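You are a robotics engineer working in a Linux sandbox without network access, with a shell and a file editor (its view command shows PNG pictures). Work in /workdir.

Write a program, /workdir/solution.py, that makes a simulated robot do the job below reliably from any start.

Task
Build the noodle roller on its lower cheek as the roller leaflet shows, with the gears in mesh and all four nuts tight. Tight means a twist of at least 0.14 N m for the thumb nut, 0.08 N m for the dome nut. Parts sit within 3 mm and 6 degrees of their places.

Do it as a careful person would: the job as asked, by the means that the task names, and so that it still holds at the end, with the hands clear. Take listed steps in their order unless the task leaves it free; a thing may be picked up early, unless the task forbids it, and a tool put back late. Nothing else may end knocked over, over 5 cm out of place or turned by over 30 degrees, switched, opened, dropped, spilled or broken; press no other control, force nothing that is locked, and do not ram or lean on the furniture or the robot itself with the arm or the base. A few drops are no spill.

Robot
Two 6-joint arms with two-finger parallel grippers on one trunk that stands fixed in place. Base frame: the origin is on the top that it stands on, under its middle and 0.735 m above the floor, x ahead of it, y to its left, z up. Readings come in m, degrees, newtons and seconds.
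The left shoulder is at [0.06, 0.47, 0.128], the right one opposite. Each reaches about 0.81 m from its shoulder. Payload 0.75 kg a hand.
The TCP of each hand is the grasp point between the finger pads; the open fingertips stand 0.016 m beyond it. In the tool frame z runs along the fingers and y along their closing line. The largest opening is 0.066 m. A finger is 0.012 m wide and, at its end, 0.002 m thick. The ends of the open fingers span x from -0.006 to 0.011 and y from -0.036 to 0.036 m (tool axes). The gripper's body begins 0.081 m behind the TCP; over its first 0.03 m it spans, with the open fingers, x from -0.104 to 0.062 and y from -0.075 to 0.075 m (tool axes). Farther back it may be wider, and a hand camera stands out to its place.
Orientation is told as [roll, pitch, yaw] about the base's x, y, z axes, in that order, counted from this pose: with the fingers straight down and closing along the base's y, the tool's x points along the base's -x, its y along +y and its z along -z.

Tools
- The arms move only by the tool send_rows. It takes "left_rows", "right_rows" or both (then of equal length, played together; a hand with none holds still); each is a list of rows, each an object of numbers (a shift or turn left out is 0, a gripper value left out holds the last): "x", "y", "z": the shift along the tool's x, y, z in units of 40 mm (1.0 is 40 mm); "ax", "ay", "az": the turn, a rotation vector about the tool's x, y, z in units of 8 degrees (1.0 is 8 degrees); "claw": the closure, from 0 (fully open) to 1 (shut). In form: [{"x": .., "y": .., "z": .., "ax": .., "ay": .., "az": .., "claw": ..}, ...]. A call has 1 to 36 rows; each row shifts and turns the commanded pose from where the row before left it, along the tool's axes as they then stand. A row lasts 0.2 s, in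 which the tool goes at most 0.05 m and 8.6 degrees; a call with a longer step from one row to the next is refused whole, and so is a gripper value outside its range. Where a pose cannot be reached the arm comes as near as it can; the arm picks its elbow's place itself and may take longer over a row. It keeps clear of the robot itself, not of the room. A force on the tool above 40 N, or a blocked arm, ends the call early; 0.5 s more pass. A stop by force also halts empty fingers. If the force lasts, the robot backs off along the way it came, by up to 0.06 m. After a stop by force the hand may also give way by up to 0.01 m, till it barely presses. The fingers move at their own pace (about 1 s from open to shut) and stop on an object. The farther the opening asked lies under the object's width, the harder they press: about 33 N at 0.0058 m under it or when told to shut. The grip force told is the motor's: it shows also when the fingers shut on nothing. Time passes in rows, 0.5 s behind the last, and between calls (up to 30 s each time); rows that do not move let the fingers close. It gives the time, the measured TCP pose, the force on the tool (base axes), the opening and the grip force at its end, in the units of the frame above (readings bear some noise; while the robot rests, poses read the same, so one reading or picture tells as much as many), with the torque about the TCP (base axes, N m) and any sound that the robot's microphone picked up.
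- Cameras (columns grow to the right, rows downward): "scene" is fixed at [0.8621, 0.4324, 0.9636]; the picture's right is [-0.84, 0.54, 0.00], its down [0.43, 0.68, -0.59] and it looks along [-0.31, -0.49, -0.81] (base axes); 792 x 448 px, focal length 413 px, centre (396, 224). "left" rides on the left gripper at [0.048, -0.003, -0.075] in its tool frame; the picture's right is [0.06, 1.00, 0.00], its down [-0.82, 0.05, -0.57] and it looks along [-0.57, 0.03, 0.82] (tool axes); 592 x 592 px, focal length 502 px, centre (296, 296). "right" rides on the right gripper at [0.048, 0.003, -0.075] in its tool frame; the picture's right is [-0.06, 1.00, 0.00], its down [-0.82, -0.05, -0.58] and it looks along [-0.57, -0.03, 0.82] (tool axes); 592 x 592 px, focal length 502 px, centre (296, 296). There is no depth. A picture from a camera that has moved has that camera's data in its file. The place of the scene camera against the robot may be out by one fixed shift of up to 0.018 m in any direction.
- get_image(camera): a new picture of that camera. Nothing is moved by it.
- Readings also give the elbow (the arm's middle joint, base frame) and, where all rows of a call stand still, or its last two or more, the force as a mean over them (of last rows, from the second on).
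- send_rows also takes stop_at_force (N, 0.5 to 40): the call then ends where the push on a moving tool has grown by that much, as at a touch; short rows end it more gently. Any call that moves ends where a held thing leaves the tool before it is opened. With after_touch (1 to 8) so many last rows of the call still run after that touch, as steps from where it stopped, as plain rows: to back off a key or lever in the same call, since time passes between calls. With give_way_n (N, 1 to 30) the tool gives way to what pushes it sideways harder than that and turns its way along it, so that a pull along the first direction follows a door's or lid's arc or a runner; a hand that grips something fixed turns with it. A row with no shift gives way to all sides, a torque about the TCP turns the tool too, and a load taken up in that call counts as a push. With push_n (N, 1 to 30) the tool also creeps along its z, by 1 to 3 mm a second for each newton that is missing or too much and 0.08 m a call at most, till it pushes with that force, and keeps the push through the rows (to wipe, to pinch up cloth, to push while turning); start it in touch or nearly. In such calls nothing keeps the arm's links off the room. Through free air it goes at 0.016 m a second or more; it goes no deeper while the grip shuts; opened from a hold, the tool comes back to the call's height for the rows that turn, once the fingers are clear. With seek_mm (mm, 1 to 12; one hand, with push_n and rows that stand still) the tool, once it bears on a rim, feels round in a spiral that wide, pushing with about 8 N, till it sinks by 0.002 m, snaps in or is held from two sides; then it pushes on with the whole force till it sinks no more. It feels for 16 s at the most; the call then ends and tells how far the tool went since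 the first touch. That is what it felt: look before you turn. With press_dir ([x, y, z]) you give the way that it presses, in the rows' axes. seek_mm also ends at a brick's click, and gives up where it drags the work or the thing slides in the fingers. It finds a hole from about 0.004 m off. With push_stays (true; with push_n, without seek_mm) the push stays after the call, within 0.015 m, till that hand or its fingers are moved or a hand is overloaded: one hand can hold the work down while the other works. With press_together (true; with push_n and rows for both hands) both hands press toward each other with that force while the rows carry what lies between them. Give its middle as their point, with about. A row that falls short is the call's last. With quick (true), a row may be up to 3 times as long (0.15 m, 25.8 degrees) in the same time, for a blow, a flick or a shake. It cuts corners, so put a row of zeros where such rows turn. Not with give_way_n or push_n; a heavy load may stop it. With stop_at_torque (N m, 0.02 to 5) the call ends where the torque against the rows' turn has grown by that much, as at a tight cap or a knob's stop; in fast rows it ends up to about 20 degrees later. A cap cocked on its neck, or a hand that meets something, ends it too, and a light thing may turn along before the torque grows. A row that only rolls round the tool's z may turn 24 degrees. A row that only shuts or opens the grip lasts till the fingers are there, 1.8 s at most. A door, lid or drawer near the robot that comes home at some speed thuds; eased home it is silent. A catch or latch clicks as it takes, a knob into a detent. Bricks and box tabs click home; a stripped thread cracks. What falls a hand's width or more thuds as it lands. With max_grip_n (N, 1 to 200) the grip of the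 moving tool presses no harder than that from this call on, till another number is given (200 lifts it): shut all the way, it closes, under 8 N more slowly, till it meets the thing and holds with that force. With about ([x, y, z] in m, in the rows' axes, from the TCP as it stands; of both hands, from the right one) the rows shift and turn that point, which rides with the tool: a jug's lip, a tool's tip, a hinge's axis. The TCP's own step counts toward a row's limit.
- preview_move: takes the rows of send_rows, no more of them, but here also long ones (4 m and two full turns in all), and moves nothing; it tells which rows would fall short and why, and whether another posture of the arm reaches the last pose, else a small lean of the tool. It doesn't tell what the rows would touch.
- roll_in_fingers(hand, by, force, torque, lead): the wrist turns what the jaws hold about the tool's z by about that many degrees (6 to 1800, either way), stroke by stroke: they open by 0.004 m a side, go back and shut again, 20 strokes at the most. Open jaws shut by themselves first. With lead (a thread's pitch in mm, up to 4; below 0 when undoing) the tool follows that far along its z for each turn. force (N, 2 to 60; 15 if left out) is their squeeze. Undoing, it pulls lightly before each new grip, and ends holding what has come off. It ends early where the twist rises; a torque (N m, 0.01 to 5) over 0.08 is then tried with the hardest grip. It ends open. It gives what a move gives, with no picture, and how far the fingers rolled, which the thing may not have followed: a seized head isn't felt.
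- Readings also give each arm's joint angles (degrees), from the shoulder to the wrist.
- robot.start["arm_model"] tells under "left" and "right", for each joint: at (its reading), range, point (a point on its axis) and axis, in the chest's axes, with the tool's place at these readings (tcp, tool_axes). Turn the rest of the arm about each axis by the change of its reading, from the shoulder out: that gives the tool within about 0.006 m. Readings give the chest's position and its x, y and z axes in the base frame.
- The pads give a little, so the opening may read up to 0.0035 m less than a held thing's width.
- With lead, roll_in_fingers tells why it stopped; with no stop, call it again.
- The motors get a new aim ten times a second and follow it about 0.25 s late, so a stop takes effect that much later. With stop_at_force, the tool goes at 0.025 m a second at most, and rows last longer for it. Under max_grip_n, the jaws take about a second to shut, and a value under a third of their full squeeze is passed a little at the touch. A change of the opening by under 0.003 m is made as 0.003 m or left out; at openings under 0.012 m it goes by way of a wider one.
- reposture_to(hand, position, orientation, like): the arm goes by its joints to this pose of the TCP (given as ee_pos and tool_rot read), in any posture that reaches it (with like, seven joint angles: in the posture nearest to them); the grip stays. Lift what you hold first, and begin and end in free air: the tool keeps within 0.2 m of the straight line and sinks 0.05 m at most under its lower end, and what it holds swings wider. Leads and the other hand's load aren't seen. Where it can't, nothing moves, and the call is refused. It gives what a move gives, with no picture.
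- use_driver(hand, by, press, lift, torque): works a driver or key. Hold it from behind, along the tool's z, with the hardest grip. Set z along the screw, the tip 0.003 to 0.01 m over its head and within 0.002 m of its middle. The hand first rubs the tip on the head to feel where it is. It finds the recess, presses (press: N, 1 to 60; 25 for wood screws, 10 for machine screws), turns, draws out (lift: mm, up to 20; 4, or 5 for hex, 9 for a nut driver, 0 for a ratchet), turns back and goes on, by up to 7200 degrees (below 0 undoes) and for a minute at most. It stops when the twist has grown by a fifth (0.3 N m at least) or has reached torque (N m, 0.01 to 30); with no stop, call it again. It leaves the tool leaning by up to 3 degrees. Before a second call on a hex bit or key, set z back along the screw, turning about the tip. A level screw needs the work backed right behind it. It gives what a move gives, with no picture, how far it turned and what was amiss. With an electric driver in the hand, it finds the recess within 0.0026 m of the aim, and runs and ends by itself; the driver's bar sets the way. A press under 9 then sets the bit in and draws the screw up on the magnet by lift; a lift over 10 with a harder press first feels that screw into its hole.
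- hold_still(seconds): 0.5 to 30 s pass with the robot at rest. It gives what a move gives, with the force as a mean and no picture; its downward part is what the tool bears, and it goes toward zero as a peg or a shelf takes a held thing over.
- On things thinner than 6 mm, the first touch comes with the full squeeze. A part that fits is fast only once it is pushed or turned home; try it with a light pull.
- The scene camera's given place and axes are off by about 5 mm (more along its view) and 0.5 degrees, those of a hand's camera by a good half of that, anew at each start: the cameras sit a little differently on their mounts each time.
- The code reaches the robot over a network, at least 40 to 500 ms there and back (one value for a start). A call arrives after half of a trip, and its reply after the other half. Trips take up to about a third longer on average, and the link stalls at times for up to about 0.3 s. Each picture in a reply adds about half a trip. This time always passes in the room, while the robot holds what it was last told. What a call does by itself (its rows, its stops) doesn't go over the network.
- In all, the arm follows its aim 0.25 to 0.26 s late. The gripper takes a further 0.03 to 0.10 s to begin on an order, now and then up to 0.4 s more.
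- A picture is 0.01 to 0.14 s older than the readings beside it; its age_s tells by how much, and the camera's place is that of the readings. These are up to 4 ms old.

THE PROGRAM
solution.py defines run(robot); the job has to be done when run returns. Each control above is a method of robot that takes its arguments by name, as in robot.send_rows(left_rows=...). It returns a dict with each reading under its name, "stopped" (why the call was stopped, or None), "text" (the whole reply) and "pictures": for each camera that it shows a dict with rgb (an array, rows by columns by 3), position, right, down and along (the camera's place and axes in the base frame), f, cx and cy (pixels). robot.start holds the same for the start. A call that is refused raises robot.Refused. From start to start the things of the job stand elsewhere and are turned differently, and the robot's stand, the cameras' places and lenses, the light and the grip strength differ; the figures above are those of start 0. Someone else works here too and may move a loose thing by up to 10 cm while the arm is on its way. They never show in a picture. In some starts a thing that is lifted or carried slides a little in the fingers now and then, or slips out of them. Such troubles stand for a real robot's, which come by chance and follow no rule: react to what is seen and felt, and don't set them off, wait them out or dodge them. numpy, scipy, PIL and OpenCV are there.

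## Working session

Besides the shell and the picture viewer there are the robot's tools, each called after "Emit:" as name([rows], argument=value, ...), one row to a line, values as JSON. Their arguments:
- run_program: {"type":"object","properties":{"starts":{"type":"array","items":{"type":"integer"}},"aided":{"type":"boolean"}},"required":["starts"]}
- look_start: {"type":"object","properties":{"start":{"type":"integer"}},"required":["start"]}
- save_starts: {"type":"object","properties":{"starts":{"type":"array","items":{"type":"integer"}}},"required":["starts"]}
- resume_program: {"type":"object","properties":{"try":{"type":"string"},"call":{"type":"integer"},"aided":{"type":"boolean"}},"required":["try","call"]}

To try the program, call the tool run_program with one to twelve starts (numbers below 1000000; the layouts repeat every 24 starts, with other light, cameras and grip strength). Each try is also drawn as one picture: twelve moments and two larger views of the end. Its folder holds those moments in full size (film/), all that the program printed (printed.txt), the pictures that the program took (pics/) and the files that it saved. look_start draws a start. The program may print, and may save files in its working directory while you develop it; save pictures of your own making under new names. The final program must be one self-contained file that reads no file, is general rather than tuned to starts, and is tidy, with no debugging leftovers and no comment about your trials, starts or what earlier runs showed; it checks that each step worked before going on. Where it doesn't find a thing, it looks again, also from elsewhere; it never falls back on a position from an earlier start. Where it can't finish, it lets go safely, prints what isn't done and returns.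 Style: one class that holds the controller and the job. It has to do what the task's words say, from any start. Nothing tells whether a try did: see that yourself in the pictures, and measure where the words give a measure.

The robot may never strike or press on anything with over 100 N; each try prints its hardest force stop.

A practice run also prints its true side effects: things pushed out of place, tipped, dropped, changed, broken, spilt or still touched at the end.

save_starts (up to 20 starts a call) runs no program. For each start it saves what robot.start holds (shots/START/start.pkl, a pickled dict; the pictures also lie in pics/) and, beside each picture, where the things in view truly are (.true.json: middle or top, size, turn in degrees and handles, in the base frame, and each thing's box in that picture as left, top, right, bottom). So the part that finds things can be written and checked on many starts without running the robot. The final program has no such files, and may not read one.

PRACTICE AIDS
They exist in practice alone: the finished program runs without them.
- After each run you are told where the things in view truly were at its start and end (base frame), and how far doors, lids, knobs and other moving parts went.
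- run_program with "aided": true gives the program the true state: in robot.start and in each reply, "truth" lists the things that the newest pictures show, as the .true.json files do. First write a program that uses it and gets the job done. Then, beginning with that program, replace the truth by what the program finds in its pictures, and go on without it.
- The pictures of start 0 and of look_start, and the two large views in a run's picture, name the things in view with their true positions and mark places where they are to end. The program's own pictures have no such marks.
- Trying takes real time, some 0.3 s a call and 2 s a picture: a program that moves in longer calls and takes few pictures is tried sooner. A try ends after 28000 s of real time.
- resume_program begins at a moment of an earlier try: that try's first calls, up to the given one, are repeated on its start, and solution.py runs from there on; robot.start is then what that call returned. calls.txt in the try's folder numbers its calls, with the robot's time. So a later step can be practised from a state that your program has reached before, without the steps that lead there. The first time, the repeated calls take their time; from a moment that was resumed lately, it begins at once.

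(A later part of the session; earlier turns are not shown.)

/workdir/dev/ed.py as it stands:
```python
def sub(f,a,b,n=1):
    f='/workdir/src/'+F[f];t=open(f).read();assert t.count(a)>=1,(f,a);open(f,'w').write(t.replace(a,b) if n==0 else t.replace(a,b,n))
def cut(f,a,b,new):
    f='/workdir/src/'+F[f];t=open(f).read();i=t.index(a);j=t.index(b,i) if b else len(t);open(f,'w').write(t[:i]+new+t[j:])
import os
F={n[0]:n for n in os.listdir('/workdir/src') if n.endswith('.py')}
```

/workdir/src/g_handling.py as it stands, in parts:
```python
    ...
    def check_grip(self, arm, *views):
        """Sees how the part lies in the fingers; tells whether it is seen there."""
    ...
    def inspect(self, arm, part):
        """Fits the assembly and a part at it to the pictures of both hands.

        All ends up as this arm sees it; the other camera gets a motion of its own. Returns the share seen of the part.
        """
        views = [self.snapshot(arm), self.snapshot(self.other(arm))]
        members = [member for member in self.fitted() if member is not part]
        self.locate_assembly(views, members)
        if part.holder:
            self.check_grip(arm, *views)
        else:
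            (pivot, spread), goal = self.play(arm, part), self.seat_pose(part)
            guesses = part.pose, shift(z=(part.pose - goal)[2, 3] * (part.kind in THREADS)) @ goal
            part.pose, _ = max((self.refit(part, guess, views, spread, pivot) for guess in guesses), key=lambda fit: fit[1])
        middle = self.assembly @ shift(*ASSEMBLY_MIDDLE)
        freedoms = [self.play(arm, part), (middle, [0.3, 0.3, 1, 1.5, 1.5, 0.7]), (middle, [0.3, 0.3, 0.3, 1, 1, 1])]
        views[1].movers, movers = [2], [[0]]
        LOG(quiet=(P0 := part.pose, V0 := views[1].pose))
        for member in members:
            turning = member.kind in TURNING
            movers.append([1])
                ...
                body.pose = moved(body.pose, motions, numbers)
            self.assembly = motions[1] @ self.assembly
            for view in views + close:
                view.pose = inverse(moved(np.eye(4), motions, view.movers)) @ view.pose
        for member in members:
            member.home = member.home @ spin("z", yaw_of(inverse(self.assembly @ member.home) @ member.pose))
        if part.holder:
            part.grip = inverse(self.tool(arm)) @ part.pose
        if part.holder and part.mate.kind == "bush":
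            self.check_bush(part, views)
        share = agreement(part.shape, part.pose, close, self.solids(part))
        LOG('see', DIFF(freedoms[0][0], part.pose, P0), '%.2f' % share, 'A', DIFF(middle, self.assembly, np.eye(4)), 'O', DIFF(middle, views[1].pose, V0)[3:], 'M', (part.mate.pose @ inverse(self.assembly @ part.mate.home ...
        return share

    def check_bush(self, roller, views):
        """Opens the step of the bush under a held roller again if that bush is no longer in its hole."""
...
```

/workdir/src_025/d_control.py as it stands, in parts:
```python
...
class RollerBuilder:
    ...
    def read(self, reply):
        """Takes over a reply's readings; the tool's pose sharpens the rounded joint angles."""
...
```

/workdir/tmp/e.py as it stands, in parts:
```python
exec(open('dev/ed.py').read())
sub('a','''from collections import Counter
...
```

Emit:
run_program(starts=[49,51,53,55,57,59,60,62,63,64,65,66])

```text
start 49: the program ran to its end; ended at 788 s after 319 calls; force stops 0; side effects: nr idler is still touched; picture: runs/025_start49/film.png
truly, at the start (base frame, m): bush middle [0.52, -0.375, 0.02], turned 162.0 degrees; bush middle [0.738, -0.352, 0.012], turned 85.0 degrees; bush middle [0.625, -0.357, 0.02], turned -108.0 degrees; upper cheek middle [0.552, 0.24, 0.031], turned 89.0 degrees; bush middle [0.513, -0.161, 0.02], turned -13.0 degrees; spacer sleeve middle [0.447, -0.213, 0.062], turned 89.0 degrees; short roller middle [0.54, -0.315, 0.081], turned 89.0 degrees; spacer sleeve middle [0.445, -0.333, 0.062], turned 89.0 degrees; gear middle [0.676, -0.049, 0.017], turned 55.0 degrees; long roller middle [0.542, -0.235, 0.094], turned 89.0 degrees; gear middle [0.476, 0.121, 0.017], turned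 -93.0 degrees; spacer sleeve middle [0.446, -0.273, 0.062], turned 89.0 degrees; crank middle [0.722, 0.19, 0.031], turned -91.0 degrees; thumb nut middle [0.655, 0.076, 0.02], turned 114.0 degrees; thumb nut middle [0.591, 0.115, 0.02], turned -179.0 degrees; thumb nut middle [0.634, 0.397, 0.008], turned 67.0 degrees
truly, at the end (base frame, m): bush middle [0.486, -0.008, 0.021], turned 120.0 degrees; bush middle [0.738, -0.352, 0.011], turned 85.0 degrees; bush middle [0.485, -0.038, 0.021], turned -77.0 degrees; upper cheek middle [0.552, 0.24, 0.031], turned 89.0 degrees; bush middle [0.513, -0.161, 0.02], turned -13.0 degrees; spacer sleeve middle [0.447, -0.213, 0.062], turned 89.0 degrees; short roller middle [0.392, -0.586, 0.325], turned 143.0 degrees; spacer sleeve middle [0.445, -0.333, 0.062], turned 89.0 degrees; gear middle [0.676, -0.049, 0.017], turned 55.0 degrees; long roller middle [0.542, -0.235, 0.094], turned 89.0 degrees; gear middle [0.476, 0.121, 0.017], turned -93.0 degrees; spacer sleeve middle [0.446, -0.273, 0.062], turned 89.0 degrees; crank middle [0.722, 0.19, 0.031], turned -91.0 degrees; thumb nut middle [0.655, 0.076, 0.02], turned 114.0 degrees; thumb nut middle [0.591, 0.116, 0.02], turned -179.0 degrees; thumb nut middle [0.634, 0.397, 0.008], turned 67.0 degrees

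start 51: the program ran to its end; ended at 722 s after 377 calls; force stops 0; side effects: none; picture: runs/025_start51/film.png
truly, at the start (base frame, m): bush middle [0.419, -0.179, 0.02], turned -102.0 degrees; bush middle [0.614, -0.303, 0.02], turned -14.0 degrees; bush middle [0.616, -0.053, 0.02], turned -95.0 degrees; upper cheek middle [0.479, 0.222, 0.031], turned 91.0 degrees; bush middle [0.481, -0.163, 0.02], turned -162.0 degrees; spacer sleeve middle [0.389, -0.234, 0.062], turned 91.0 degrees; short roller middle [0.485, -0.333, 0.081], turned 91.0 degrees; spacer sleeve middle [0.391, -0.354, 0.062], turned 91.0 degrees; gear middle [0.589, -0.113, 0.017], turned 52.0 degrees; long roller middle [0.484, -0.253, 0.094], turned 91.0 degrees; gear middle [0.355, 0.335, 0.017], turned -114.0 degrees; spacer sleeve middle [0.39, -0.294, 0.062], turned 91.0 degrees; crank middle [0.677, 0.093, 0.016], turned 52.0 degrees; thumb nut middle [0.558, 0.338, 0.02], turned -120.0 degrees; thumb nut middle [0.659, 0.203, 0.02], turned -73.0 degrees; thumb nut middle [0.356, 0.035, 0.02], turned -9.0 degrees
truly, at the end (base frame, m): bush middle [0.421, -0.028, 0.021], turned -76.0 degrees; bush middle [0.422, -0.057, 0.021], turned 4.0 degrees; bush middle [0.616, -0.053, 0.02], turned -95.0 degrees; upper cheek middle [0.479, 0.222, 0.031], turned 91.0 degrees; bush middle [0.481, -0.163, 0.02], turned -162.0 degrees; spacer sleeve middle [0.389, -0.234, 0.062], turned 91.0 degrees; short roller middle [0.485, -0.332, 0.081], turned -101.0 degrees; spacer sleeve middle [0.391, -0.354, 0.062], turned 91.0 degrees; gear middle [0.589, -0.113, 0.017], turned 52.0 degrees; long roller middle [0.484, -0.253, 0.094], turned 91.0 degrees; gear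 middle [0.355, 0.335, 0.017], turned -114.0 degrees; spacer sleeve middle [0.39, -0.294, 0.062], turned 91.0 degrees; crank middle [0.678, 0.093, 0.016], turned 52.0 degrees; thumb nut middle [0.558, 0.338, 0.02], turned -120.0 degrees; thumb nut middle [0.659, 0.203, 0.02], turned -73.0 degrees; thumb nut middle [0.356, 0.035, 0.02], turned -9.0 degrees

start 53: the program ran to its end; ended at 843 s after 401 calls; force stops 0; side effects: none; picture: runs/025_start53/film.png
truly, at the start (base frame, m): bush middle [0.702, -0.258, 0.008], turned -18.0 degrees; bush middle [0.535, -0.411, 0.011], turned 58.0 degrees; bush middle [0.621, -0.393, 0.02], turned -91.0 degrees; upper cheek middle [0.466, 0.242, 0.031], turned 91.0 degrees; bush middle [0.488, -0.413, 0.009], turned -62.0 degrees; spacer sleeve middle [0.376, -0.214, 0.062], turned 91.0 degrees; short roller middle [0.472, -0.313, 0.081], turned 91.0 degrees; spacer sleeve middle [0.378, -0.334, 0.062], turned 91.0 degrees; gear middle [0.517, 0.12, 0.017], turned -66.0 degrees; long roller middle [0.471, -0.233, 0.094], turned 91.0 degrees; gear middle [0.652, 0.118, 0.017], turned 111.0 degrees; spacer sleeve middle [0.377, -0.274, 0.062], turned 91.0 degrees; crank middle [0.548, -0.069, 0.031], turned -101.0 degrees; thumb nut middle [0.63, -0.02, 0.02], turned 122.0 degrees; thumb nut middle [0.63, 0.186, 0.02], turned 153.0 degrees; thumb nut middle [0.598, 0.349, 0.02], turned -119.0 degrees
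truly, at the end (base frame, m): bush middle [0.702, -0.258, 0.008], turned -18.0 degrees; bush middle [0.409, -0.008, 0.021], turned 176.0 degrees; bush middle [0.408, -0.038, 0.021], turned -63.0 degrees; upper cheek middle [0.466, 0.242, 0.031], turned 91.0 degrees; bush middle [0.488, -0.413, 0.009], turned -62.0 degrees; spacer sleeve middle [0.376, -0.214, 0.062], turned 91.0 degrees; short roller middle [0.472, -0.312, 0.081], turned -149.0 degrees; spacer sleeve middle [0.378, -0.334, 0.062], turned 91.0 degrees; gear middle [0.517, 0.12, 0.017], turned -66.0 degrees; long roller middle [0.471, -0.233, 0.094], turned 91.0 degrees; gear middle [0.652, 0.118, 0.017], turned 111.0 degrees; spacer sleeve middle [0.377, -0.274, 0.062], turned 91.0 degrees; crank middle [0.548, -0.069, 0.031], turned -101.0 degrees; thumb nut middle [0.63, -0.02, 0.02], turned 122.0 degrees; thumb nut middle [0.63, 0.186, 0.02], turned 153.0 degrees; thumb nut middle [0.598, 0.349, 0.02], turned -119.0 degrees

start 55: the program ran to its end; ended at 1091 s after 538 calls; force stops 0; side effects: none; picture: runs/025_start55/film.png
truly, at the start (base frame, m): bush middle [0.63, -0.309, 0.02], turned -72.0 degrees; bush middle [0.337, -0.323, 0.011], turned -75.0 degrees; bush middle [0.564, -0.08, 0.02], turned 163.0 degrees; upper cheek middle [0.447, 0.29, 0.031], turned 94.0 degrees; bush middle [0.422, 0.144, 0.02], turned 93.0 degrees; spacer sleeve middle [0.382, -0.171, 0.062], turned 94.0 degrees; short roller middle [0.483, -0.264, 0.081], turned 94.0 degrees; spacer sleeve middle [0.39, -0.29, 0.062], turned 94.0 degrees; gear middle [0.296, 0.373, 0.015], turned 63.0 degrees; long roller middle [0.478, -0.184, 0.094], turned 94.0 degrees; gear middle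 [0.585, 0.01, 0.017], turned -107.0 degrees; spacer sleeve middle [0.386, -0.23, 0.062], turned 94.0 degrees; crank middle [0.601, 0.272, 0.031], turned 88.0 degrees; thumb nut middle [0.345, 0.263, 0.02], turned 52.0 degrees; thumb nut middle [0.595, 0.364, 0.02], turned 150.0 degrees; thumb nut middle [0.329, 0.201, 0.02], turned 10.0 degrees
truly, at the end (base frame, m): bush middle [0.63, -0.309, 0.02], turned -72.0 degrees; bush middle [0.337, -0.323, 0.011], turned -75.0 degrees; bush middle [0.404, 0.008, 0.021], turned -89.0 degrees; upper cheek middle [0.447, 0.29, 0.031], turned 94.0 degrees; bush middle [0.403, 0.037, 0.021], turned 105.0 degrees; spacer sleeve middle [0.382, -0.171, 0.062], turned 94.0 degrees; short roller middle [0.199, -0.506, 0.014], turned -153.0 degrees; spacer sleeve middle [0.39, -0.29, 0.062], turned 94.0 degrees; gear middle [0.295, 0.373, 0.015], turned 62.0 degrees; long roller middle [0.478, -0.184, 0.094], turned 94.0 degrees; gear middle [0.585, 0.01, 0.017], turned -107.0 degrees; spacer sleeve middle [0.386, -0.23, 0.062], turned 94.0 degrees; crank middle [0.601, 0.272, 0.031], turned 88.0 degrees; thumb nut middle [0.345, 0.263, 0.02], turned 52.0 degrees; thumb nut middle [0.595, 0.364, 0.02], turned 150.0 degrees; thumb nut middle [0.329, 0.201, 0.02], turned 10.0 degrees

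start 57: the program ran to its end; ended at 657 s after 373 calls; force stops 0; side effects: none; picture: runs/025_start57/film.png
truly, at the start (base frame, m): bush middle [0.572, -0.378, 0.02], turned -103.0 degrees; bush middle [0.482, -0.431, 0.02], turned 14.0 degrees; bush middle [0.682, -0.399, 0.02], turned 165.0 degrees; upper cheek middle [0.513, 0.194, 0.031], turned 90.0 degrees; bush middle [0.67, -0.208, 0.02], turned 67.0 degrees; spacer sleeve middle [0.415, -0.261, 0.062], turned 90.0 degrees; short roller middle [0.51, -0.361, 0.081], turned 90.0 degrees; spacer sleeve middle [0.415, -0.381, 0.062], turned 90.0 degrees; gear middle [0.398, 0.05, 0.017], turned -109.0 degrees; long roller middle [0.51, -0.281, 0.094], turned 90.0 degrees; gear middle [0.589, 0.148, 0.017], turned -141.0 degrees; spacer sleeve middle [0.415, -0.321, 0.062], turned 90.0 degrees; crank middle [0.672, 0.091, 0.031], turned 167.0 degrees; thumb nut middle [0.663, -0.064, 0.02], turned -64.0 degrees; thumb nut middle [0.586, 0.304, 0.02], turned 2.0 degrees; thumb nut middle [0.45, 0.318, 0.013], turned 127.0 degrees
truly, at the end (base frame, m): bush middle [0.451, -0.085, 0.021], turned -3.0 degrees; bush middle [0.482, -0.431, 0.02], turned 14.0 degrees; bush middle [0.451, -0.056, 0.021], turned -156.0 degrees; upper cheek middle [0.513, 0.194, 0.031], turned 90.0 degrees; bush middle [0.67, -0.208, 0.02], turned 67.0 degrees; spacer sleeve middle [0.415, -0.261, 0.062], turned 90.0 degrees; short roller middle [0.511, -0.361, 0.081], turned -14.0 degrees; spacer sleeve middle [0.415, -0.381, 0.062], turned 90.0 degrees; gear middle [0.398, 0.05, 0.017], turned -109.0 degrees; long roller middle [0.51, -0.281, 0.094], turned 90.0 degrees; gear middle [0.589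, 0.148, 0.017], turned -141.0 degrees; spacer sleeve middle [0.415, -0.321, 0.062], turned 90.0 degrees; crank middle [0.672, 0.091, 0.031], turned 167.0 degrees; thumb nut middle [0.663, -0.064, 0.02], turned -64.0 degrees; thumb nut middle [0.586, 0.304, 0.02], turned 2.0 degrees; thumb nut middle [0.45, 0.318, 0.013], turned 127.0 degrees

start 59: the program ran to its end; ended at 494 s after 278 calls; force stops 0; side effects: nr idler is still touched; picture: runs/025_start59/film.png
truly, at the start (base frame, m): bush middle [0.338, -0.386, 0.02], turned -146.0 degrees; bush middle [0.48, -0.382, 0.02], turned -78.0 degrees; bush middle [0.58, -0.197, 0.02], turned -141.0 degrees; upper cheek middle [0.438, 0.238, 0.031], turned 91.0 degrees; bush middle [0.352, 0.104, 0.02], turned 21.0 degrees; spacer sleeve middle [0.348, -0.218, 0.062], turned 91.0 degrees; short roller middle [0.444, -0.317, 0.081], turned 91.0 degrees; spacer sleeve middle [0.349, -0.338, 0.062], turned 91.0 degrees; gear middle [0.381, 0.357, 0.015], turned -13.0 degrees; long roller middle [0.443, -0.237, 0.094], turned 91.0 degrees; gear middle [0.594, 0.283, 0.017], turned -162.0 degrees; spacer sleeve middle [0.348, -0.278, 0.062], turned 91.0 degrees; crank middle [0.661, 0.205, 0.009], turned -103.0 degrees; thumb nut middle [0.286, 0.265, 0.01], turned 173.0 degrees; thumb nut middle [0.467, 0.112, 0.02], turned 60.0 degrees; thumb nut middle [0.315, 0.329, 0.02], turned -19.0 degrees
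truly, at the end (base frame, m): bush middle [0.338, -0.387, 0.02], turned -146.0 degrees; bush middle [0.381, -0.043, 0.021], turned 56.0 degrees; bush middle [0.598, -0.131, 0.02], turned -143.0 degrees; upper cheek middle [0.438, 0.238, 0.031], turned 91.0 degrees; bush middle [0.381, -0.014, 0.021], turned 16.0 degrees; spacer sleeve middle [0.348, -0.218, 0.062], turned 91.0 degrees; short roller middle [0.398, -0.573, 0.377], turned 121.0 degrees; spacer sleeve middle [0.349, -0.338, 0.062], turned 91.0 degrees; gear middle [0.381, 0.357, 0.014], turned -13.0 degrees; long roller middle [0.443, -0.237, 0.094], turned 91.0 degrees; gear middle [0.594, 0.282, 0.017], turned -162.0 degrees; spacer sleeve middle [0.348, -0.278, 0.062], turned 91.0 degrees; crank middle [0.661, 0.205, 0.009], turned -103.0 degrees; thumb nut middle [0.286, 0.265, 0.01], turned 173.0 degrees; thumb nut middle [0.467, 0.112, 0.02], turned 60.0 degrees; thumb nut middle [0.315, 0.329, 0.02], turned -19.0 degrees

start 60: the program ran to its end; ended at 559 s after 276 calls; force stops 0; side effects: nr idler is still touched; picture: runs/025_start60/film.png
truly, at the start (base frame, m): bush middle [0.565, -0.365, 0.02], turned 110.0 degrees; bush middle [0.653, -0.139, 0.02], turned 19.0 degrees; bush middle [0.693, -0.255, 0.02], turned 21.0 degrees; upper cheek middle [0.503, 0.251, 0.031], turned 95.0 degrees; bush middle [0.587, 0.023, 0.02], turned 110.0 degrees; spacer sleeve middle [0.445, -0.21, 0.062], turned 95.0 degrees; short roller middle [0.548, -0.302, 0.081], turned 95.0 degrees; spacer sleeve middle [0.454, -0.33, 0.062], turned 95.0 degrees; gear middle [0.579, 0.076, 0.017], turned -63.0 degrees; long roller middle [0.541, -0.222, 0.094], turned 95.0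 degrees; gear middle [0.646, -0.082, 0.017], turned 64.0 degrees; spacer sleeve middle [0.45, -0.27, 0.062], turned 95.0 degrees; crank middle [0.592, 0.385, 0.024], turned -121.0 degrees; thumb nut middle [0.408, 0.358, 0.02], turned -98.0 degrees; thumb nut middle [0.402, 0.04, 0.02], turned 138.0 degrees; thumb nut middle [0.427, 0.13, 0.02], turned 0.0 degrees
truly, at the end (base frame, m): bush middle [0.465, -0.033, 0.021], turned 138.0 degrees; bush middle [0.653, -0.139, 0.02], turned 19.0 degrees; bush middle [0.693, -0.255, 0.02], turned 21.0 degrees; upper cheek middle [0.503, 0.251, 0.031], turned 95.0 degrees; bush middle [0.463, -0.004, 0.021], turned 169.0 degrees; spacer sleeve middle [0.445, -0.21, 0.062], turned 95.0 degrees; short roller middle [0.417, -0.531, 0.33], turned 130.0 degrees; spacer sleeve middle [0.454, -0.33, 0.062], turned 95.0 degrees; gear middle [0.579, 0.076, 0.017], turned -63.0 degrees; long roller middle [0.541, -0.222, 0.094], turned 95.0 degrees; gear middle [0.646, -0.082, 0.017], turned 64.0 degrees; spacer sleeve middle [0.45, -0.27, 0.062], turned 95.0 degrees; crank middle [0.592, 0.385, 0.024], turned -121.0 degrees; thumb nut middle [0.408, 0.358, 0.02], turned -98.0 degrees; thumb nut middle [0.402, 0.04, 0.02], turned 138.0 degrees; thumb nut middle [0.427, 0.13, 0.02], turned 0.0 degrees

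start 62: the program ran to its end; ended at 423 s after 176 calls; force stops 0; side effects: nr idler is still touched; picture: runs/025_start62/film.png
truly, at the start (base frame, m): bush middle [0.626, -0.154, 0.02], turned -146.0 degrees; bush middle [0.353, 0.037, 0.02], turned 26.0 degrees; bush middle [0.608, 0.154, 0.02], turned -41.0 degrees; upper cheek middle [0.435, 0.342, 0.031], turned 97.0 degrees; bush middle [0.585, -0.251, 0.02], turned 154.0 degrees; spacer sleeve middle [0.394, -0.122, 0.062], turned 97.0 degrees; short roller middle [0.5, -0.21, 0.081], turned 97.0 degrees; spacer sleeve middle [0.408, -0.241, 0.062], turned 97.0 degrees; gear middle [0.336, 0.142, 0.017], turned -91.0 degrees; long roller middle [0.49, -0.13, 0.094], turned 97.0 degrees; gear middle [0.549, 0.172, 0.017], turned -43.0 degrees; spacer sleeve middle [0.401, -0.181, 0.062], turned 97.0 degrees; crank middle [0.55, 0.101, 0.031], turned 98.0 degrees; thumb nut middle [0.408, 0.223, 0.02], turned 3.0 degrees; thumb nut middle [0.493, 0.503, 0.008], turned -77.0 degrees; thumb nut middle [0.605, 0.323, 0.02], turned -77.0 degrees
truly, at the end (base frame, m): bush middle [0.626, -0.154, 0.02], turned -146.0 degrees; bush middle [0.408, 0.057, 0.021], turned 65.0 degrees; bush middle [0.404, 0.086, 0.021], turned -34.0 degrees; upper cheek middle [0.435, 0.342, 0.031], turned 97.0 degrees; bush middle [0.585, -0.251, 0.02], turned 154.0 degrees; spacer sleeve middle [0.394, -0.122, 0.062], turned 97.0 degrees; short roller middle [0.397, -0.578, 0.326], turned 41.0 degrees; spacer sleeve middle [0.408, -0.241, 0.062], turned 97.0 degrees; gear middle [0.336, 0.142, 0.017], turned -91.0 degrees; long roller middle [0.49, -0.13, 0.094], turned 97.0 degrees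; gear middle [0.549, 0.172, 0.017], turned -43.0 degrees; spacer sleeve middle [0.401, -0.181, 0.062], turned 97.0 degrees; crank middle [0.55, 0.101, 0.031], turned 98.0 degrees; thumb nut middle [0.408, 0.223, 0.02], turned 3.0 degrees; thumb nut middle [0.493, 0.503, 0.008], turned -77.0 degrees; thumb nut middle [0.605, 0.323, 0.02], turned -77.0 degrees

start 63: the program ran to its end; ended at 712 s after 375 calls; force stops 0; side effects: none; picture: runs/025_start63/film.png
truly, at the start (base frame, m): bush middle [0.717, -0.208, 0.008], turned 142.0 degrees; bush middle [0.639, -0.319, 0.02], turned 140.0 degrees; bush middle [0.585, -0.011, 0.02], turned -100.0 degrees; upper cheek middle [0.469, 0.214, 0.031], turned 92.0 degrees; bush middle [0.654, -0.124, 0.02], turned 149.0 degrees; spacer sleeve middle [0.389, -0.244, 0.062], turned 92.0 degrees; short roller middle [0.487, -0.341, 0.081], turned 92.0 degrees; spacer sleeve middle [0.393, -0.364, 0.062], turned 92.0 degrees; gear middle [0.545, 0.086, 0.017], turned -167.0 degrees; long roller middle [0.484, -0.261, 0.094], turned 92.0 degrees; gear middle [0.431, 0.08, 0.017], turned 73.0 degrees; spacer sleeve middle [0.391, -0.304, 0.062], turned 92.0 degrees; crank middle [0.326, 0.195, 0.025], turned 158.0 degrees; thumb nut middle [0.375, 0.061, 0.02], turned 120.0 degrees; thumb nut middle [0.625, 0.039, 0.02], turned -9.0 degrees; thumb nut middle [0.648, 0.207, 0.02], turned 44.0 degrees
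truly, at the end (base frame, m): bush middle [0.717, -0.208, 0.008], turned 142.0 degrees; bush middle [0.418, -0.068, 0.021], turned 126.0 degrees; bush middle [0.585, -0.011, 0.02], turned -100.0 degrees; upper cheek middle [0.469, 0.214, 0.031], turned 92.0 degrees; bush middle [0.416, -0.039, 0.021], turned 147.0 degrees; spacer sleeve middle [0.389, -0.244, 0.062], turned 92.0 degrees; short roller middle [0.552, -0.38, 0.033], turned -92.0 degrees; spacer sleeve middle [0.393, -0.364, 0.062], turned 92.0 degrees; gear middle [0.545, 0.086, 0.017], turned -167.0 degrees; long roller middle [0.484, -0.261, 0.094], turned 92.0 degrees; gear middle [0.431, 0.08, 0.017], turned 73.0 degrees; spacer sleeve middle [0.391, -0.304, 0.062], turned 92.0 degrees; crank middle [0.326, 0.195, 0.025], turned 158.0 degrees; thumb nut middle [0.375, 0.061, 0.02], turned 120.0 degrees; thumb nut middle [0.625, 0.039, 0.02], turned -9.0 degrees; thumb nut middle [0.648, 0.207, 0.02], turned 44.0 degrees

start 64: the program ran to its end; ended at 622 s after 376 calls; force stops 0; side effects: none; picture: runs/025_start64/film.png
truly, at the start (base frame, m): bush middle [0.674, -0.01, 0.02], turned 50.0 degrees; bush middle [0.612, 0.055, 0.02], turned -155.0 degrees; bush middle [0.653, -0.16, 0.02], turned -96.0 degrees; upper cheek middle [0.487, 0.283, 0.031], turned 92.0 degrees; bush middle [0.638, -0.098, 0.02], turned 64.0 degrees; spacer sleeve middle [0.404, -0.175, 0.062], turned 92.0 degrees; short roller middle [0.502, -0.272, 0.081], turned 92.0 degrees; spacer sleeve middle [0.408, -0.295, 0.062], turned 92.0 degrees; gear middle [0.385, 0.269, 0.017], turned 95.0 degrees; long roller middle [0.5, -0.192, 0.094], turned 92.0 degrees; gear middle [0.568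, 0.357, 0.017], turned -60.0 degrees; spacer sleeve middle [0.406, -0.235, 0.062], turned 92.0 degrees; crank middle [0.369, 0.396, 0.025], turned 70.0 degrees; thumb nut middle [0.63, 0.34, 0.02], turned -5.0 degrees; thumb nut middle [0.663, 0.176, 0.02], turned -81.0 degrees; thumb nut middle [0.403, 0.323, 0.02], turned 12.0 degrees
truly, at the end (base frame, m): bush middle [0.674, -0.01, 0.02], turned 50.0 degrees; bush middle [0.434, 0.03, 0.021], turned -137.0 degrees; bush middle [0.434, 0.001, 0.021], turned -71.0 degrees; upper cheek middle [0.487, 0.283, 0.031], turned 92.0 degrees; bush middle [0.638, -0.098, 0.02], turned 64.0 degrees; spacer sleeve middle [0.404, -0.175, 0.062], turned 92.0 degrees; short roller middle [0.502, -0.272, 0.081], turned -40.0 degrees; spacer sleeve middle [0.408, -0.295, 0.062], turned 92.0 degrees; gear middle [0.385, 0.269, 0.017], turned 95.0 degrees; long roller middle [0.5, -0.192, 0.094], turned 92.0 degrees; gear middle [0.568, 0.357, 0.017], turned -60.0 degrees; spacer sleeve middle [0.406, -0.235, 0.062], turned 92.0 degrees; crank middle [0.369, 0.396, 0.025], turned 69.0 degrees; thumb nut middle [0.63, 0.34, 0.02], turned -5.0 degrees; thumb nut middle [0.663, 0.176, 0.02], turned -81.0 degrees; thumb nut middle [0.403, 0.323, 0.02], turned 12.0 degrees

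start 65: the program ran to its end; ended at 713 s after 309 calls; force stops 0; side effects: nr idler is still touched; picture: runs/025_start65/film.png
truly, at the start (base frame, m): bush middle [0.358, -0.309, 0.02], turned 51.0 degrees; bush middle [0.559, 0.005, 0.02], turned -164.0 degrees; bush middle [0.429, -0.206, 0.02], turned 177.0 degrees; upper cheek middle [0.473, 0.314, 0.031], turned 91.0 degrees; bush middle [0.606, -0.302, 0.02], turned -113.0 degrees; spacer sleeve middle [0.384, -0.143, 0.062], turned 91.0 degrees; short roller middle [0.481, -0.241, 0.081], turned 91.0 degrees; spacer sleeve middle [0.386, -0.263, 0.062], turned 91.0 degrees; gear middle [0.534, 0.225, 0.017], turned 162.0 degrees; long roller middle [0.48, -0.161, 0.094], turned 91.0 degrees; gear middle [0.638, 0.39, 0.017], turned -17.0 degrees; spacer sleeve middle [0.385, -0.203, 0.062], turned 91.0 degrees; crank middle [0.344, 0.085, 0.031], turned -93.0 degrees; thumb nut middle [0.399, 0.166, 0.02], turned 2.0 degrees; thumb nut middle [0.353, 0.251, 0.02], turned 174.0 degrees; thumb nut middle [0.473, 0.18, 0.02], turned -108.0 degrees
truly, at the end (base frame, m): bush middle [0.415, 0.062, 0.021], turned 86.0 degrees; bush middle [0.416, 0.032, 0.021], turned 167.0 degrees; bush middle [0.429, -0.206, 0.02], turned 177.0 degrees; upper cheek middle [0.473, 0.314, 0.031], turned 91.0 degrees; bush middle [0.606, -0.302, 0.02], turned -113.0 degrees; spacer sleeve middle [0.384, -0.143, 0.062], turned 91.0 degrees; short roller middle [0.401, -0.574, 0.321], turned 128.0 degrees; spacer sleeve middle [0.386, -0.263, 0.062], turned 91.0 degrees; gear middle [0.534, 0.225, 0.017], turned 162.0 degrees; long roller middle [0.48, -0.161, 0.094], turned 91.0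 degrees; gear middle [0.638, 0.39, 0.017], turned -17.0 degrees; spacer sleeve middle [0.385, -0.203, 0.062], turned 91.0 degrees; crank middle [0.344, 0.085, 0.031], turned -93.0 degrees; thumb nut middle [0.399, 0.166, 0.02], turned 2.0 degrees; thumb nut middle [0.353, 0.251, 0.02], turned 174.0 degrees; thumb nut middle [0.473, 0.18, 0.02], turned -108.0 degrees

start 66: the program ran to its end; ended at 1030 s after 663 calls; force stops 0; side effects: none; picture: runs/025_start66/film.png
truly, at the start (base frame, m): bush middle [0.592, -0.424, 0.02], turned 14.0 degrees; bush middle [0.654, -0.125, 0.02], turned 41.0 degrees; bush middle [0.657, -0.202, 0.02], turned -153.0 degrees; upper cheek middle [0.483, 0.202, 0.031], turned 90.0 degrees; bush middle [0.54, -0.069, 0.02], turned -108.0 degrees; spacer sleeve middle [0.386, -0.253, 0.062], turned 90.0 degrees; short roller middle [0.48, -0.353, 0.081], turned 90.0 degrees; spacer sleeve middle [0.385, -0.373, 0.062], turned 90.0 degrees; gear middle [0.554, -0.139, 0.017], turned -25.0 degrees; long roller middle [0.481, -0.273, 0.094], turned 90.0 degrees; gear middle [0.634, -0.049, 0.017], turned -119.0 degrees; spacer sleeve middle [0.385, -0.313, 0.062], turned 90.0 degrees; crank middle [0.62, 0.074, 0.031], turned -35.0 degrees; thumb nut middle [0.65, 0.019, 0.02], turned -171.0 degrees; thumb nut middle [0.466, 0.332, 0.013], turned 1.0 degrees; thumb nut middle [0.361, 0.236, 0.02], turned -93.0 degrees
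truly, at the end (base frame, m): bush middle [0.421, -0.049, 0.021], turned 84.0 degrees; bush middle [0.654, -0.125, 0.02], turned 41.0 degrees; bush middle [0.421, -0.078, 0.021], turned -98.0 degrees; upper cheek middle [0.483, 0.202, 0.031], turned 90.0 degrees; bush middle [0.54, -0.069, 0.02], turned -108.0 degrees; spacer sleeve middle [0.386, -0.253, 0.062], turned 90.0 degrees; short roller middle [0.405, -0.354, 0.029], turned -101.0 degrees; spacer sleeve middle [0.385, -0.374, 0.062], turned 92.0 degrees; gear middle [0.554, -0.139, 0.017], turned -25.0 degrees; long roller middle [0.481, -0.273, 0.094], turned 90.0 degrees; gear middle [0.634, -0.049, 0.017], turned -119.0 degrees; spacer sleeve middle [0.385, -0.313, 0.062], turned 78.0 degrees; crank middle [0.62, 0.074, 0.031], turned -35.0 degrees; thumb nut middle [0.65, 0.019, 0.02], turned -171.0 degrees; thumb nut middle [0.466, 0.332, 0.013], turned 1.0 degrees; thumb nut middle [0.361, 0.236, 0.02], turned -93.0 degrees
```

```bash
cd /workdir; rm -rf runs/*/pics; grep -m1 -A22 'TROUBLE' runs/025_start57/log.txt | cut -c1-170; for s in 49 59 60 62 65; do echo == $s; grep -E 'TROUBLE' runs/025_start$s/log.txt | cut -c1-120 | head -14; done
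```

```text
[159 272s] TROUBLE Error Traceback (most recent call last):
  File "solution.py", line 2406, in build
    self.advance(seats[0])
    ~~~~~~~~~~~~^^^^^^^^^^
  File "solution.py", line 2388, in advance
    self.insert(plan.arm)
    ~~~~~~~~~~~^^^^^^^^^^
  File "solution.py", line 2128, in insert
    self.enter(arm, part.seat.depth)
    ~~~~~~~~~~^^^^^^^^^^^^^^^^^^^^^^
  File "solution.py", line 2093, in enter
    self.hover(arm, depth, aside * MM)
    ~~~~~~~~~~^^^^^^^^^^^^^^^^^^^^^^^^
  File "solution.py", line 2071, in hover
    if self.inspect(arm, part) < part.least_share - 0.05:
       ~~~~~~~~~~~~^^^^^^^^^^^
  File "solution.py", line 2025, in inspect
    self.check_bush(part, views)
    ~~~~~~~~~~~~~~~^^^^^^^^^^^^^
  File "solution.py", line 2034, in check_bush
    _, share = track(bush.shape, bush.pose, views, bush.pose, [0.3, 0.3, 0.01, 1, 1, 0.5], others, 0.35, gain=0.25)
               ~~~~~^^^^^^^^^^^^^^^^^^^^^^^^^^^^^^^^^^^^^^^^^^^^^^^^^^^^^^^^^^^^^^^^^^^^^^^^^^^^^^^^^^^^^^^^^^^^^^^
  File "solution.py", line 969, in track
== 49
[164 350s] TROUBLE the right arm cannot go there
[240 518s] TROUBLE Error Traceback (most recent call last):
[313 700s] TROUBLE Error Traceback (most recent call last):
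[314 703s] TROUBLE the right arm finds no free way
[315 722s] TROUBLE the right arm finds no free way
[316 740s] TROUBLE the right arm finds no free way
[317 758s] TROUBLE suppressed the right arm finds no free way
== 59
[96 151s] TROUBLE the bush is not where it was
[175 300s] TROUBLE Error Traceback (most recent call last):
[210 356s] TROUBLE Error Traceback (most recent call last):
[251 444s] TROUBLE Error Traceback (most recent call last):
[258 463s] TROUBLE the right hand has come down on something
[264 469s] TROUBLE the right hand has come down on something
[270 477s] TROUBLE the right hand has come down on something
[276 485s] TROUBLE suppressed the right hand has come down on something
== 60
[157 271s] TROUBLE Error Traceback (most recent call last):
[194 358s] TROUBLE Error Traceback (most recent call last):
[234 425s] TROUBLE Error Traceback (most recent call last):
[235 428s] TROUBLE the right arm finds no free way
[272 510s] TROUBLE Error Traceback (most recent call last):
[273 513s] TROUBLE the right arm finds no free way
[274 531s] TROUBLE suppressed the right arm finds no free way
== 62
[168 293s] TROUBLE Error Traceback (most recent call last):
[169 295s] TROUBLE the right arm finds no free way
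[170 317s] TROUBLE the right arm finds no free way
[171 337s] TROUBLE the right arm finds no free way
[172 357s] TROUBLE the right arm finds no free way
[173 377s] TROUBLE the right arm finds no free way
[174 395s] TROUBLE suppressed the right arm finds no free way
== 65
[188 383s] TROUBLE Error Traceback (most recent call last):
[257 524s] TROUBLE Error Traceback (most recent call last):
[303 626s] TROUBLE Error Traceback (most recent call last):
[304 630s] TROUBLE the right arm finds no free way
[305 649s] TROUBLE the right arm finds no free way
[306 667s] TROUBLE the right arm finds no free way
[307 685s] TROUBLE suppressed the right arm finds no free way
```

```bash
cd /workdir && python3 - <<'E'
exec(open('dev/ed.py').read())
sub('g','''        if part.holder and part.mate.kind == "bush":
            self.check_bush(part, views)
''','')
sub('g','''            self.check_grip(arm, *views)
        else:''','''            self.check_grip(arm, *views)
            if part.mate.kind == "bush":
                self.check_bush(part, views)
        else:''')
E
for s in 49 51 53 55 57 59 60 62 63 64 65 66; do echo -n "$s: "; grep -E 'TROUBLE|pick|confirm|detect.*roller|seated' runs/025_start$s/log.txt | awk '{n=substr($1,2)} /pick/{printf " P%s(%s%s)",n,$(NF>0?($5=="roller"?7:6):1),($5=="roller"?$8:$7); if($0~/stage/)printf "S"} /Traceback/{printf " E"} /TROUBLE/&&!/Traceback/{printf " T%s[%s %s]",n,$(NF-1),$NF} /confirm/{printf " c%s",$NF} /detect/{printf " d%s",$6} /seated/{printf " ok"}'; echo; done | cut -c1-700
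```

```text
49:  P98(L-50c12) ok P126(L-57c11) ok P155(L30c5) T164[go there] c0.22 d0.55 d0.69 P194(L-93c48)S c0.85 P228(L30c5) E c0.32 d0.53 d0.58 d0.52 d0.81 P269(L-84c42)S c0.81 P304(L36c5) E T314[free way] T315[free way] T316[free way] T317[free way]
51:  P96(L-39c3) ok P124(L-57c11) ok P150(L11c4) E c0.86 P190(L15c4) E c0.85 P227(L11c4) E c0.83 P267(L18c5) E c0.81 P306(L27c5) E c0.83 P342(L-8c5) E c0.84
53:  P96(L-35c2) ok P121(L3c7) ok P145(L18c5) E c0.19 d0.78 P186(L123c76)S c0.73 P216(L27c34) E c0.83 P255(L18c4) E c0.86 P296(L18c5) E c0.85 P333(L9c5) E c0.83 P370(L33c5) E c0.86
55:  P96(L-39c3) ok P121(L-59c25)S c0.79 P149(L-14c5) ok P173(L24c5) E c0.86 P208(L24c5) E c0.86 P246(L27c5) E c0.27 d0.46 d0.46 d0.19 d0.27 d0.26 d0.32 d0.23 c0.91 c0.82 c0.84 c0.81 c0.86 c0.80 c0.88 c0.73 c0.70 c0.73 c0.82 c0.78 c0.81 c0.74 d0.43 d0.39 d0.21 T365[within reach] c0.93 c0.84 c0.86 c0.79 c0.88 c0.84 c0.86 c0.74 c0.76 c0.74 c0.81 c0.72 c0.82 c0.71 d0.36 d0.37 T451[within reach] c0.93 c0.80 c0.88 c0.86 c0.82 c0.83 c0.86 c0.74 c0.75 c0.75 c0.78 c0.79 c0.80 c0.73 d0.68 T537[within reach]
57:  P96(L-35c3) ok P121(L6c5) ok P147(L11c4) E c0.84 P187(L11c4) E c0.84 P223(L15c4) E c0.85 P259(L30c5) E c0.85 P299(L27c5) E c0.81 P339(L36c5) E c0.83
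59:  P96(L-35c3) T96[it was] c0.20 P111(L-35c3) ok P139(L6c5) ok P165(L9c4) E c0.86 P200(L9c4) E c0.23 d0.37 d0.33 d0.63 P239(L-44c35) E T258[on something] T264[on something] T270[on something] T276[on something]
60:  P96(L-39c6) ok P122(L-57c34) ok P146(L30c5) E c0.83 P182(L24c5) E c0.80 P222(L24c5) E T235[free way] c0.84 P262(L45c6) E T273[free way] T274[free way]
62:  P96(L-35c3) ok P126(L-8c4) ok P155(L36c6) E T169[free way] T170[free way] T171[free way] T172[free way] T173[free way] T174[free way]
63:  P96(L36c4) ok P125(L-8c6) ok P148(L9c4) E c0.81 P183(L9c4) E c0.80 P222(L11c4) E c0.80 P259(L-3c5) E c0.80 P301(L11c5) E c0.76 P340(L-3c5) E c0.26 d0.4 d0.53 d0.7
64:  P97(L-39c4) ok P123(L-57c19) ok P148(L30c5) E c0.83 P186(L27c5) E c0.85 P222(L30c5) E c0.85 P265(L39c6) E c0.86 P302(L24c5) E c0.87 P339(L-21c8) E c0.84
65:  P96(L-48c12) ok P123(L-50c20)S c0.84 P152(L-14c5) ok P179(L30c5) E c0.33 d0.77 P217(L48c39)S c0.83 P248(L30c5) E c0.77 P292(L27c5) E T304[free way] T305[free way] T306[free way] T307[free way]
66:  P96(L-35c3) ok P120(L-21c21)S c0.83 P147(L6c5) T156[measured one] c0.88 P174(L6c7) ok P198(L9c4) E c0.28 d0.75 c0.93 c0.83 c0.88 c0.90 c0.85 c0.82 c0.80 c0.77 c0.75 c0.64 c0.81 c0.80 c0.80 c0.74 c0.70 T317[within reach] c0.92 c0.79 c0.84 c0.85 c0.84 c0.86 c0.87 c0.78 c0.73 c0.78 c0.85 c0.83 c0.82 c0.80 c0.70 T403[within reach] c0.92 c0.79 c0.89 c0.83 c0.84 c0.77 c0.83 c0.78 c0.69 c0.65 c0.82 c0.79 c0.76 c0.70 c0.69 T490[within reach] c0.94 c0.76 c0.89 c0.84 c0.78 c0.82 c0.87 c0.77 c0.73 c0.74 c0.83 c0.82 c0.81 c0.75 c0.67 T576[within reach] c0.92 c0.83 c0.88 c0.89 c0.83 c0.85 c0.86 c0.73 c0.76 c0.67 c0.82 c0.83 c0.81 c0.76 c0.67 T662[within reach]
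```

```bash
cd /workdir && awk '/CHECK short roller/{f=1} f' runs/025_start49/log.txt | head -24 | cut -c1-170; echo; awk '/^\[147 /{f=1} f' runs/025_start66/log.txt | head -8 | cut -c1-270; for p in "53 170" "55 270" "59 225" "63 362" "65 202" "66 222"; do set -- $p; echo == $1; grep -m1 -B9 -E 'confirm short roller .* 0\.[123].$' runs/025_start$1/log.txt | grep -v '^ ' | cut -c1-150; done
```

```text
[151 325s] CHECK short roller
[155 338s] pick short roller right L30 c5  [ 0.5  -0.09  0.02] 0.69
[164 350s] grip short roller [-0.37  1.51  7.08  0.45  0.03  0.65] 0.78 0.0114
[164 350s] TROUBLE the right arm cannot go there
[167 354s] grip short roller [-0.1  -0.07 -1.81 -0.02  0.    0.09] 0.75 0.0114
[173 366s]  low 8 0 0.0 [ 3.51 -0.2  14.2 ]
[174 369s]  low 2 2 1.3 [ 0.56  0.71 14.23]
[175 373s]  low 2 4 1.3 [ 2.15 -0.71 13.88]
[176 376s]  low 2 8 1.3 [ 1.78 -0.99 13.71]
[189 401s] confirm short roller [ -7.79  -1.58  -5.87  -8.25 -18.44 -22.88] 0.22
[189 401s] detect short roller 0.55 [ 254.  -252.    18.6]
[189 401s] detect short roller 0.69 [ 158. -296.   21.]
[194 428s] pick short roller right L-93 c48 stage [ 0.98 -0.19  0.02] 0.74
[203 444s] grip short roller [ 0.38 -0.43 -1.06 -0.4  -0.02 -0.59] 0.86 0.0273
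[206 456s] grip short roller [ 0.02 -0.03 -2.54 -0.5  -0.01 -0.74] 0.83 0.0273
[210 462s]  low 8 0 0.0 [-0.54 -0.58  7.73]
[211 464s]  low 8 0 0.0 [-0.38 -0.27  0.01]
[223 488s] confirm short roller [ 0.24 -0.17 -1.05 -0.13  0.37  0.3 ] 0.85
[228 499s] pick short roller right L30 c5  [ 0.32 -0.1   0.03] 0.75
[236 510s] grip short roller [-0.31  1.58 -2.03  0.25 -0.05  0.19] 0.75 0.0114
[240 518s] grip short roller [ 0.36 -2.24 -0.01  0.34  0.09 -2.3 ] 0.76 0.0114
[240 518s] TROUBLE Error Traceback (most recent call last):
  File "solution.py", line 2406, in build
    self.advance(seats[0])

[147 276s] pick bush right L6 c5  [-0.41 -0.34  0.02] 0.85
[156 286s]   !! send_rows ['stopped in row 6 (right hand): the held thing left the tool; the commanded pose is now the measured one']
[156 286s] TROUBLE the right arm reported: stopped in row 6 (right hand): the held thing left the tool; the commanded pose is now the measured one
[169 307s] confirm bush [  0.15   0.11  -4.24   2.03   2.48 -26.52] 0.88
[174 337s] pick bush right L6 c7  [-0.1  -0.03  0.04] 0.78
[180 343s] grip bush [-0.05  0.04 -0.   -0.37 -0.07  0.17] 0.92 0.0236
[184 350s] grip bush [ 0.04 -0.04  0.    0.37 -0.02 -0.93] 0.77 0.0236
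[184 350s] see [ 0.04 -0.03  0.    0.04  0.   -0.1 ] 0.81 A [-0.18  0.05  0.19 -0.58 -0.18 -0.12] O [-0.95 -0.73 -0.12] M [0.13 0.12]
== 53
IndexError: list index out of range

[159 328s] grip short roller [-0.44 -0.21  1.4   0.02 -0.03  0.  ] 0.79 0.0113
[165 339s]  low 8 0 0.0 [ 4.85  1.18 14.45]
[166 343s]  low 2 2 1.3 [ 2.06  1.16 14.53]
[167 346s]  low 2 4 1.3 [ 1.67  1.22 14.38]
[168 350s]  low 2 8 1.3 [ 1.63  1.4  14.26]
[181 373s] confirm short roller [-47.16  21.02  31.25 -15.5  -26.37   4.49] 0.19
== 55
IndexError: list index out of range

[259 579s] grip short roller [0.32 0.8  1.22 0.24 0.01 0.02] 0.69 0.0114
[263 586s]  low 8 0 0.0 [ 2.56  0.2  14.24]
[264 590s]  low 2 2 1.3 [ 0.44  0.28 14.17]
[265 593s]  low 2 4 1.3 [ 2.37  0.85 14.02]
[266 597s]  low 2 8 1.3 [ 1.15  0.79 13.78]
[279 618s] confirm short roller [  3.77   1.78  -7.41 -14.34  -7.64 -17.71] 0.27
== 59
IndexError: list index out of range

[214 368s] grip short roller [-0.03  0.07  1.46  0.11  0.07 -0.48] 0.83 0.0112
[218 373s]  low 8 0 0.0 [ 3.43  0.85 13.65]
[219 376s]  low 2 2 1.3 [ 2.48 -0.01 13.39]
[220 380s]  low 2 4 1.3 [ 1.75  0.11 13.22]
[221 383s]  low 2 8 1.3 [ 2.52  0.45 13.09]
[234 401s] confirm short roller [ 18.84  -7.65   6.69  -6.08  23.79 -10.48] 0.23
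== 63
IndexError: list index out of range

[352 646s] CHECK end
[355 655s] grip short roller [ 0.08  0.01  0.3   0.07 -0.02 -0.25] 0.86 0.0112
[358 660s]  low 8 0 0.0 [ 3.89  1.27 14.06]
[359 663s]  low 2 2 1.3 [ 2.68  0.64 13.76]
[360 666s]  low 2 4 1.3 [-1.33 -0.08 13.6 ]
[361 670s]  low 2 8 1.3 [-0.13  0.07 13.57]
[374 690s] confirm short roller [ -9.74 -19.95  -7.    27.24 -16.42  -1.38] 0.26
== 65
IndexError: list index out of range

[191 392s] grip short roller [ 0.09 -0.54 -0.51 -0.14  0.08  0.12] 0.76 0.0112
[196 400s]  low 8 0 0.0 [ 3.84  1.12 14.48]
[197 404s]  low 2 2 1.3 [ 0.07  1.46 14.4 ]
[198 407s]  low 2 4 1.3 [ 0.49  1.15 14.03]
[199 411s]  low 2 8 1.3 [ 0.62  1.63 14.06]
[212 432s] confirm short roller [  3.81   3.87  -0.88  -8.07 -11.68 -14.67] 0.33
== 66
IndexError: list index out of range

[212 408s] grip short roller [ 0.    0.05 -0.09  0.08 -0.   -0.48] 0.80 0.0114
[215 412s]  low 8 0 0.0 [ 4.53 -0.42 13.85]
[216 416s]  low 2 2 1.3 [ 0.16  1.09 13.64]
[217 419s]  low 2 4 1.3 [ 0.04  1.14 13.61]
[218 422s]  low 2 8 1.3 [ 0.5   1.11 13.58]
[231 442s] confirm short roller [ 12.36 -14.63  11.32  -2.01  14.17 -15.5 ] 0.28
```

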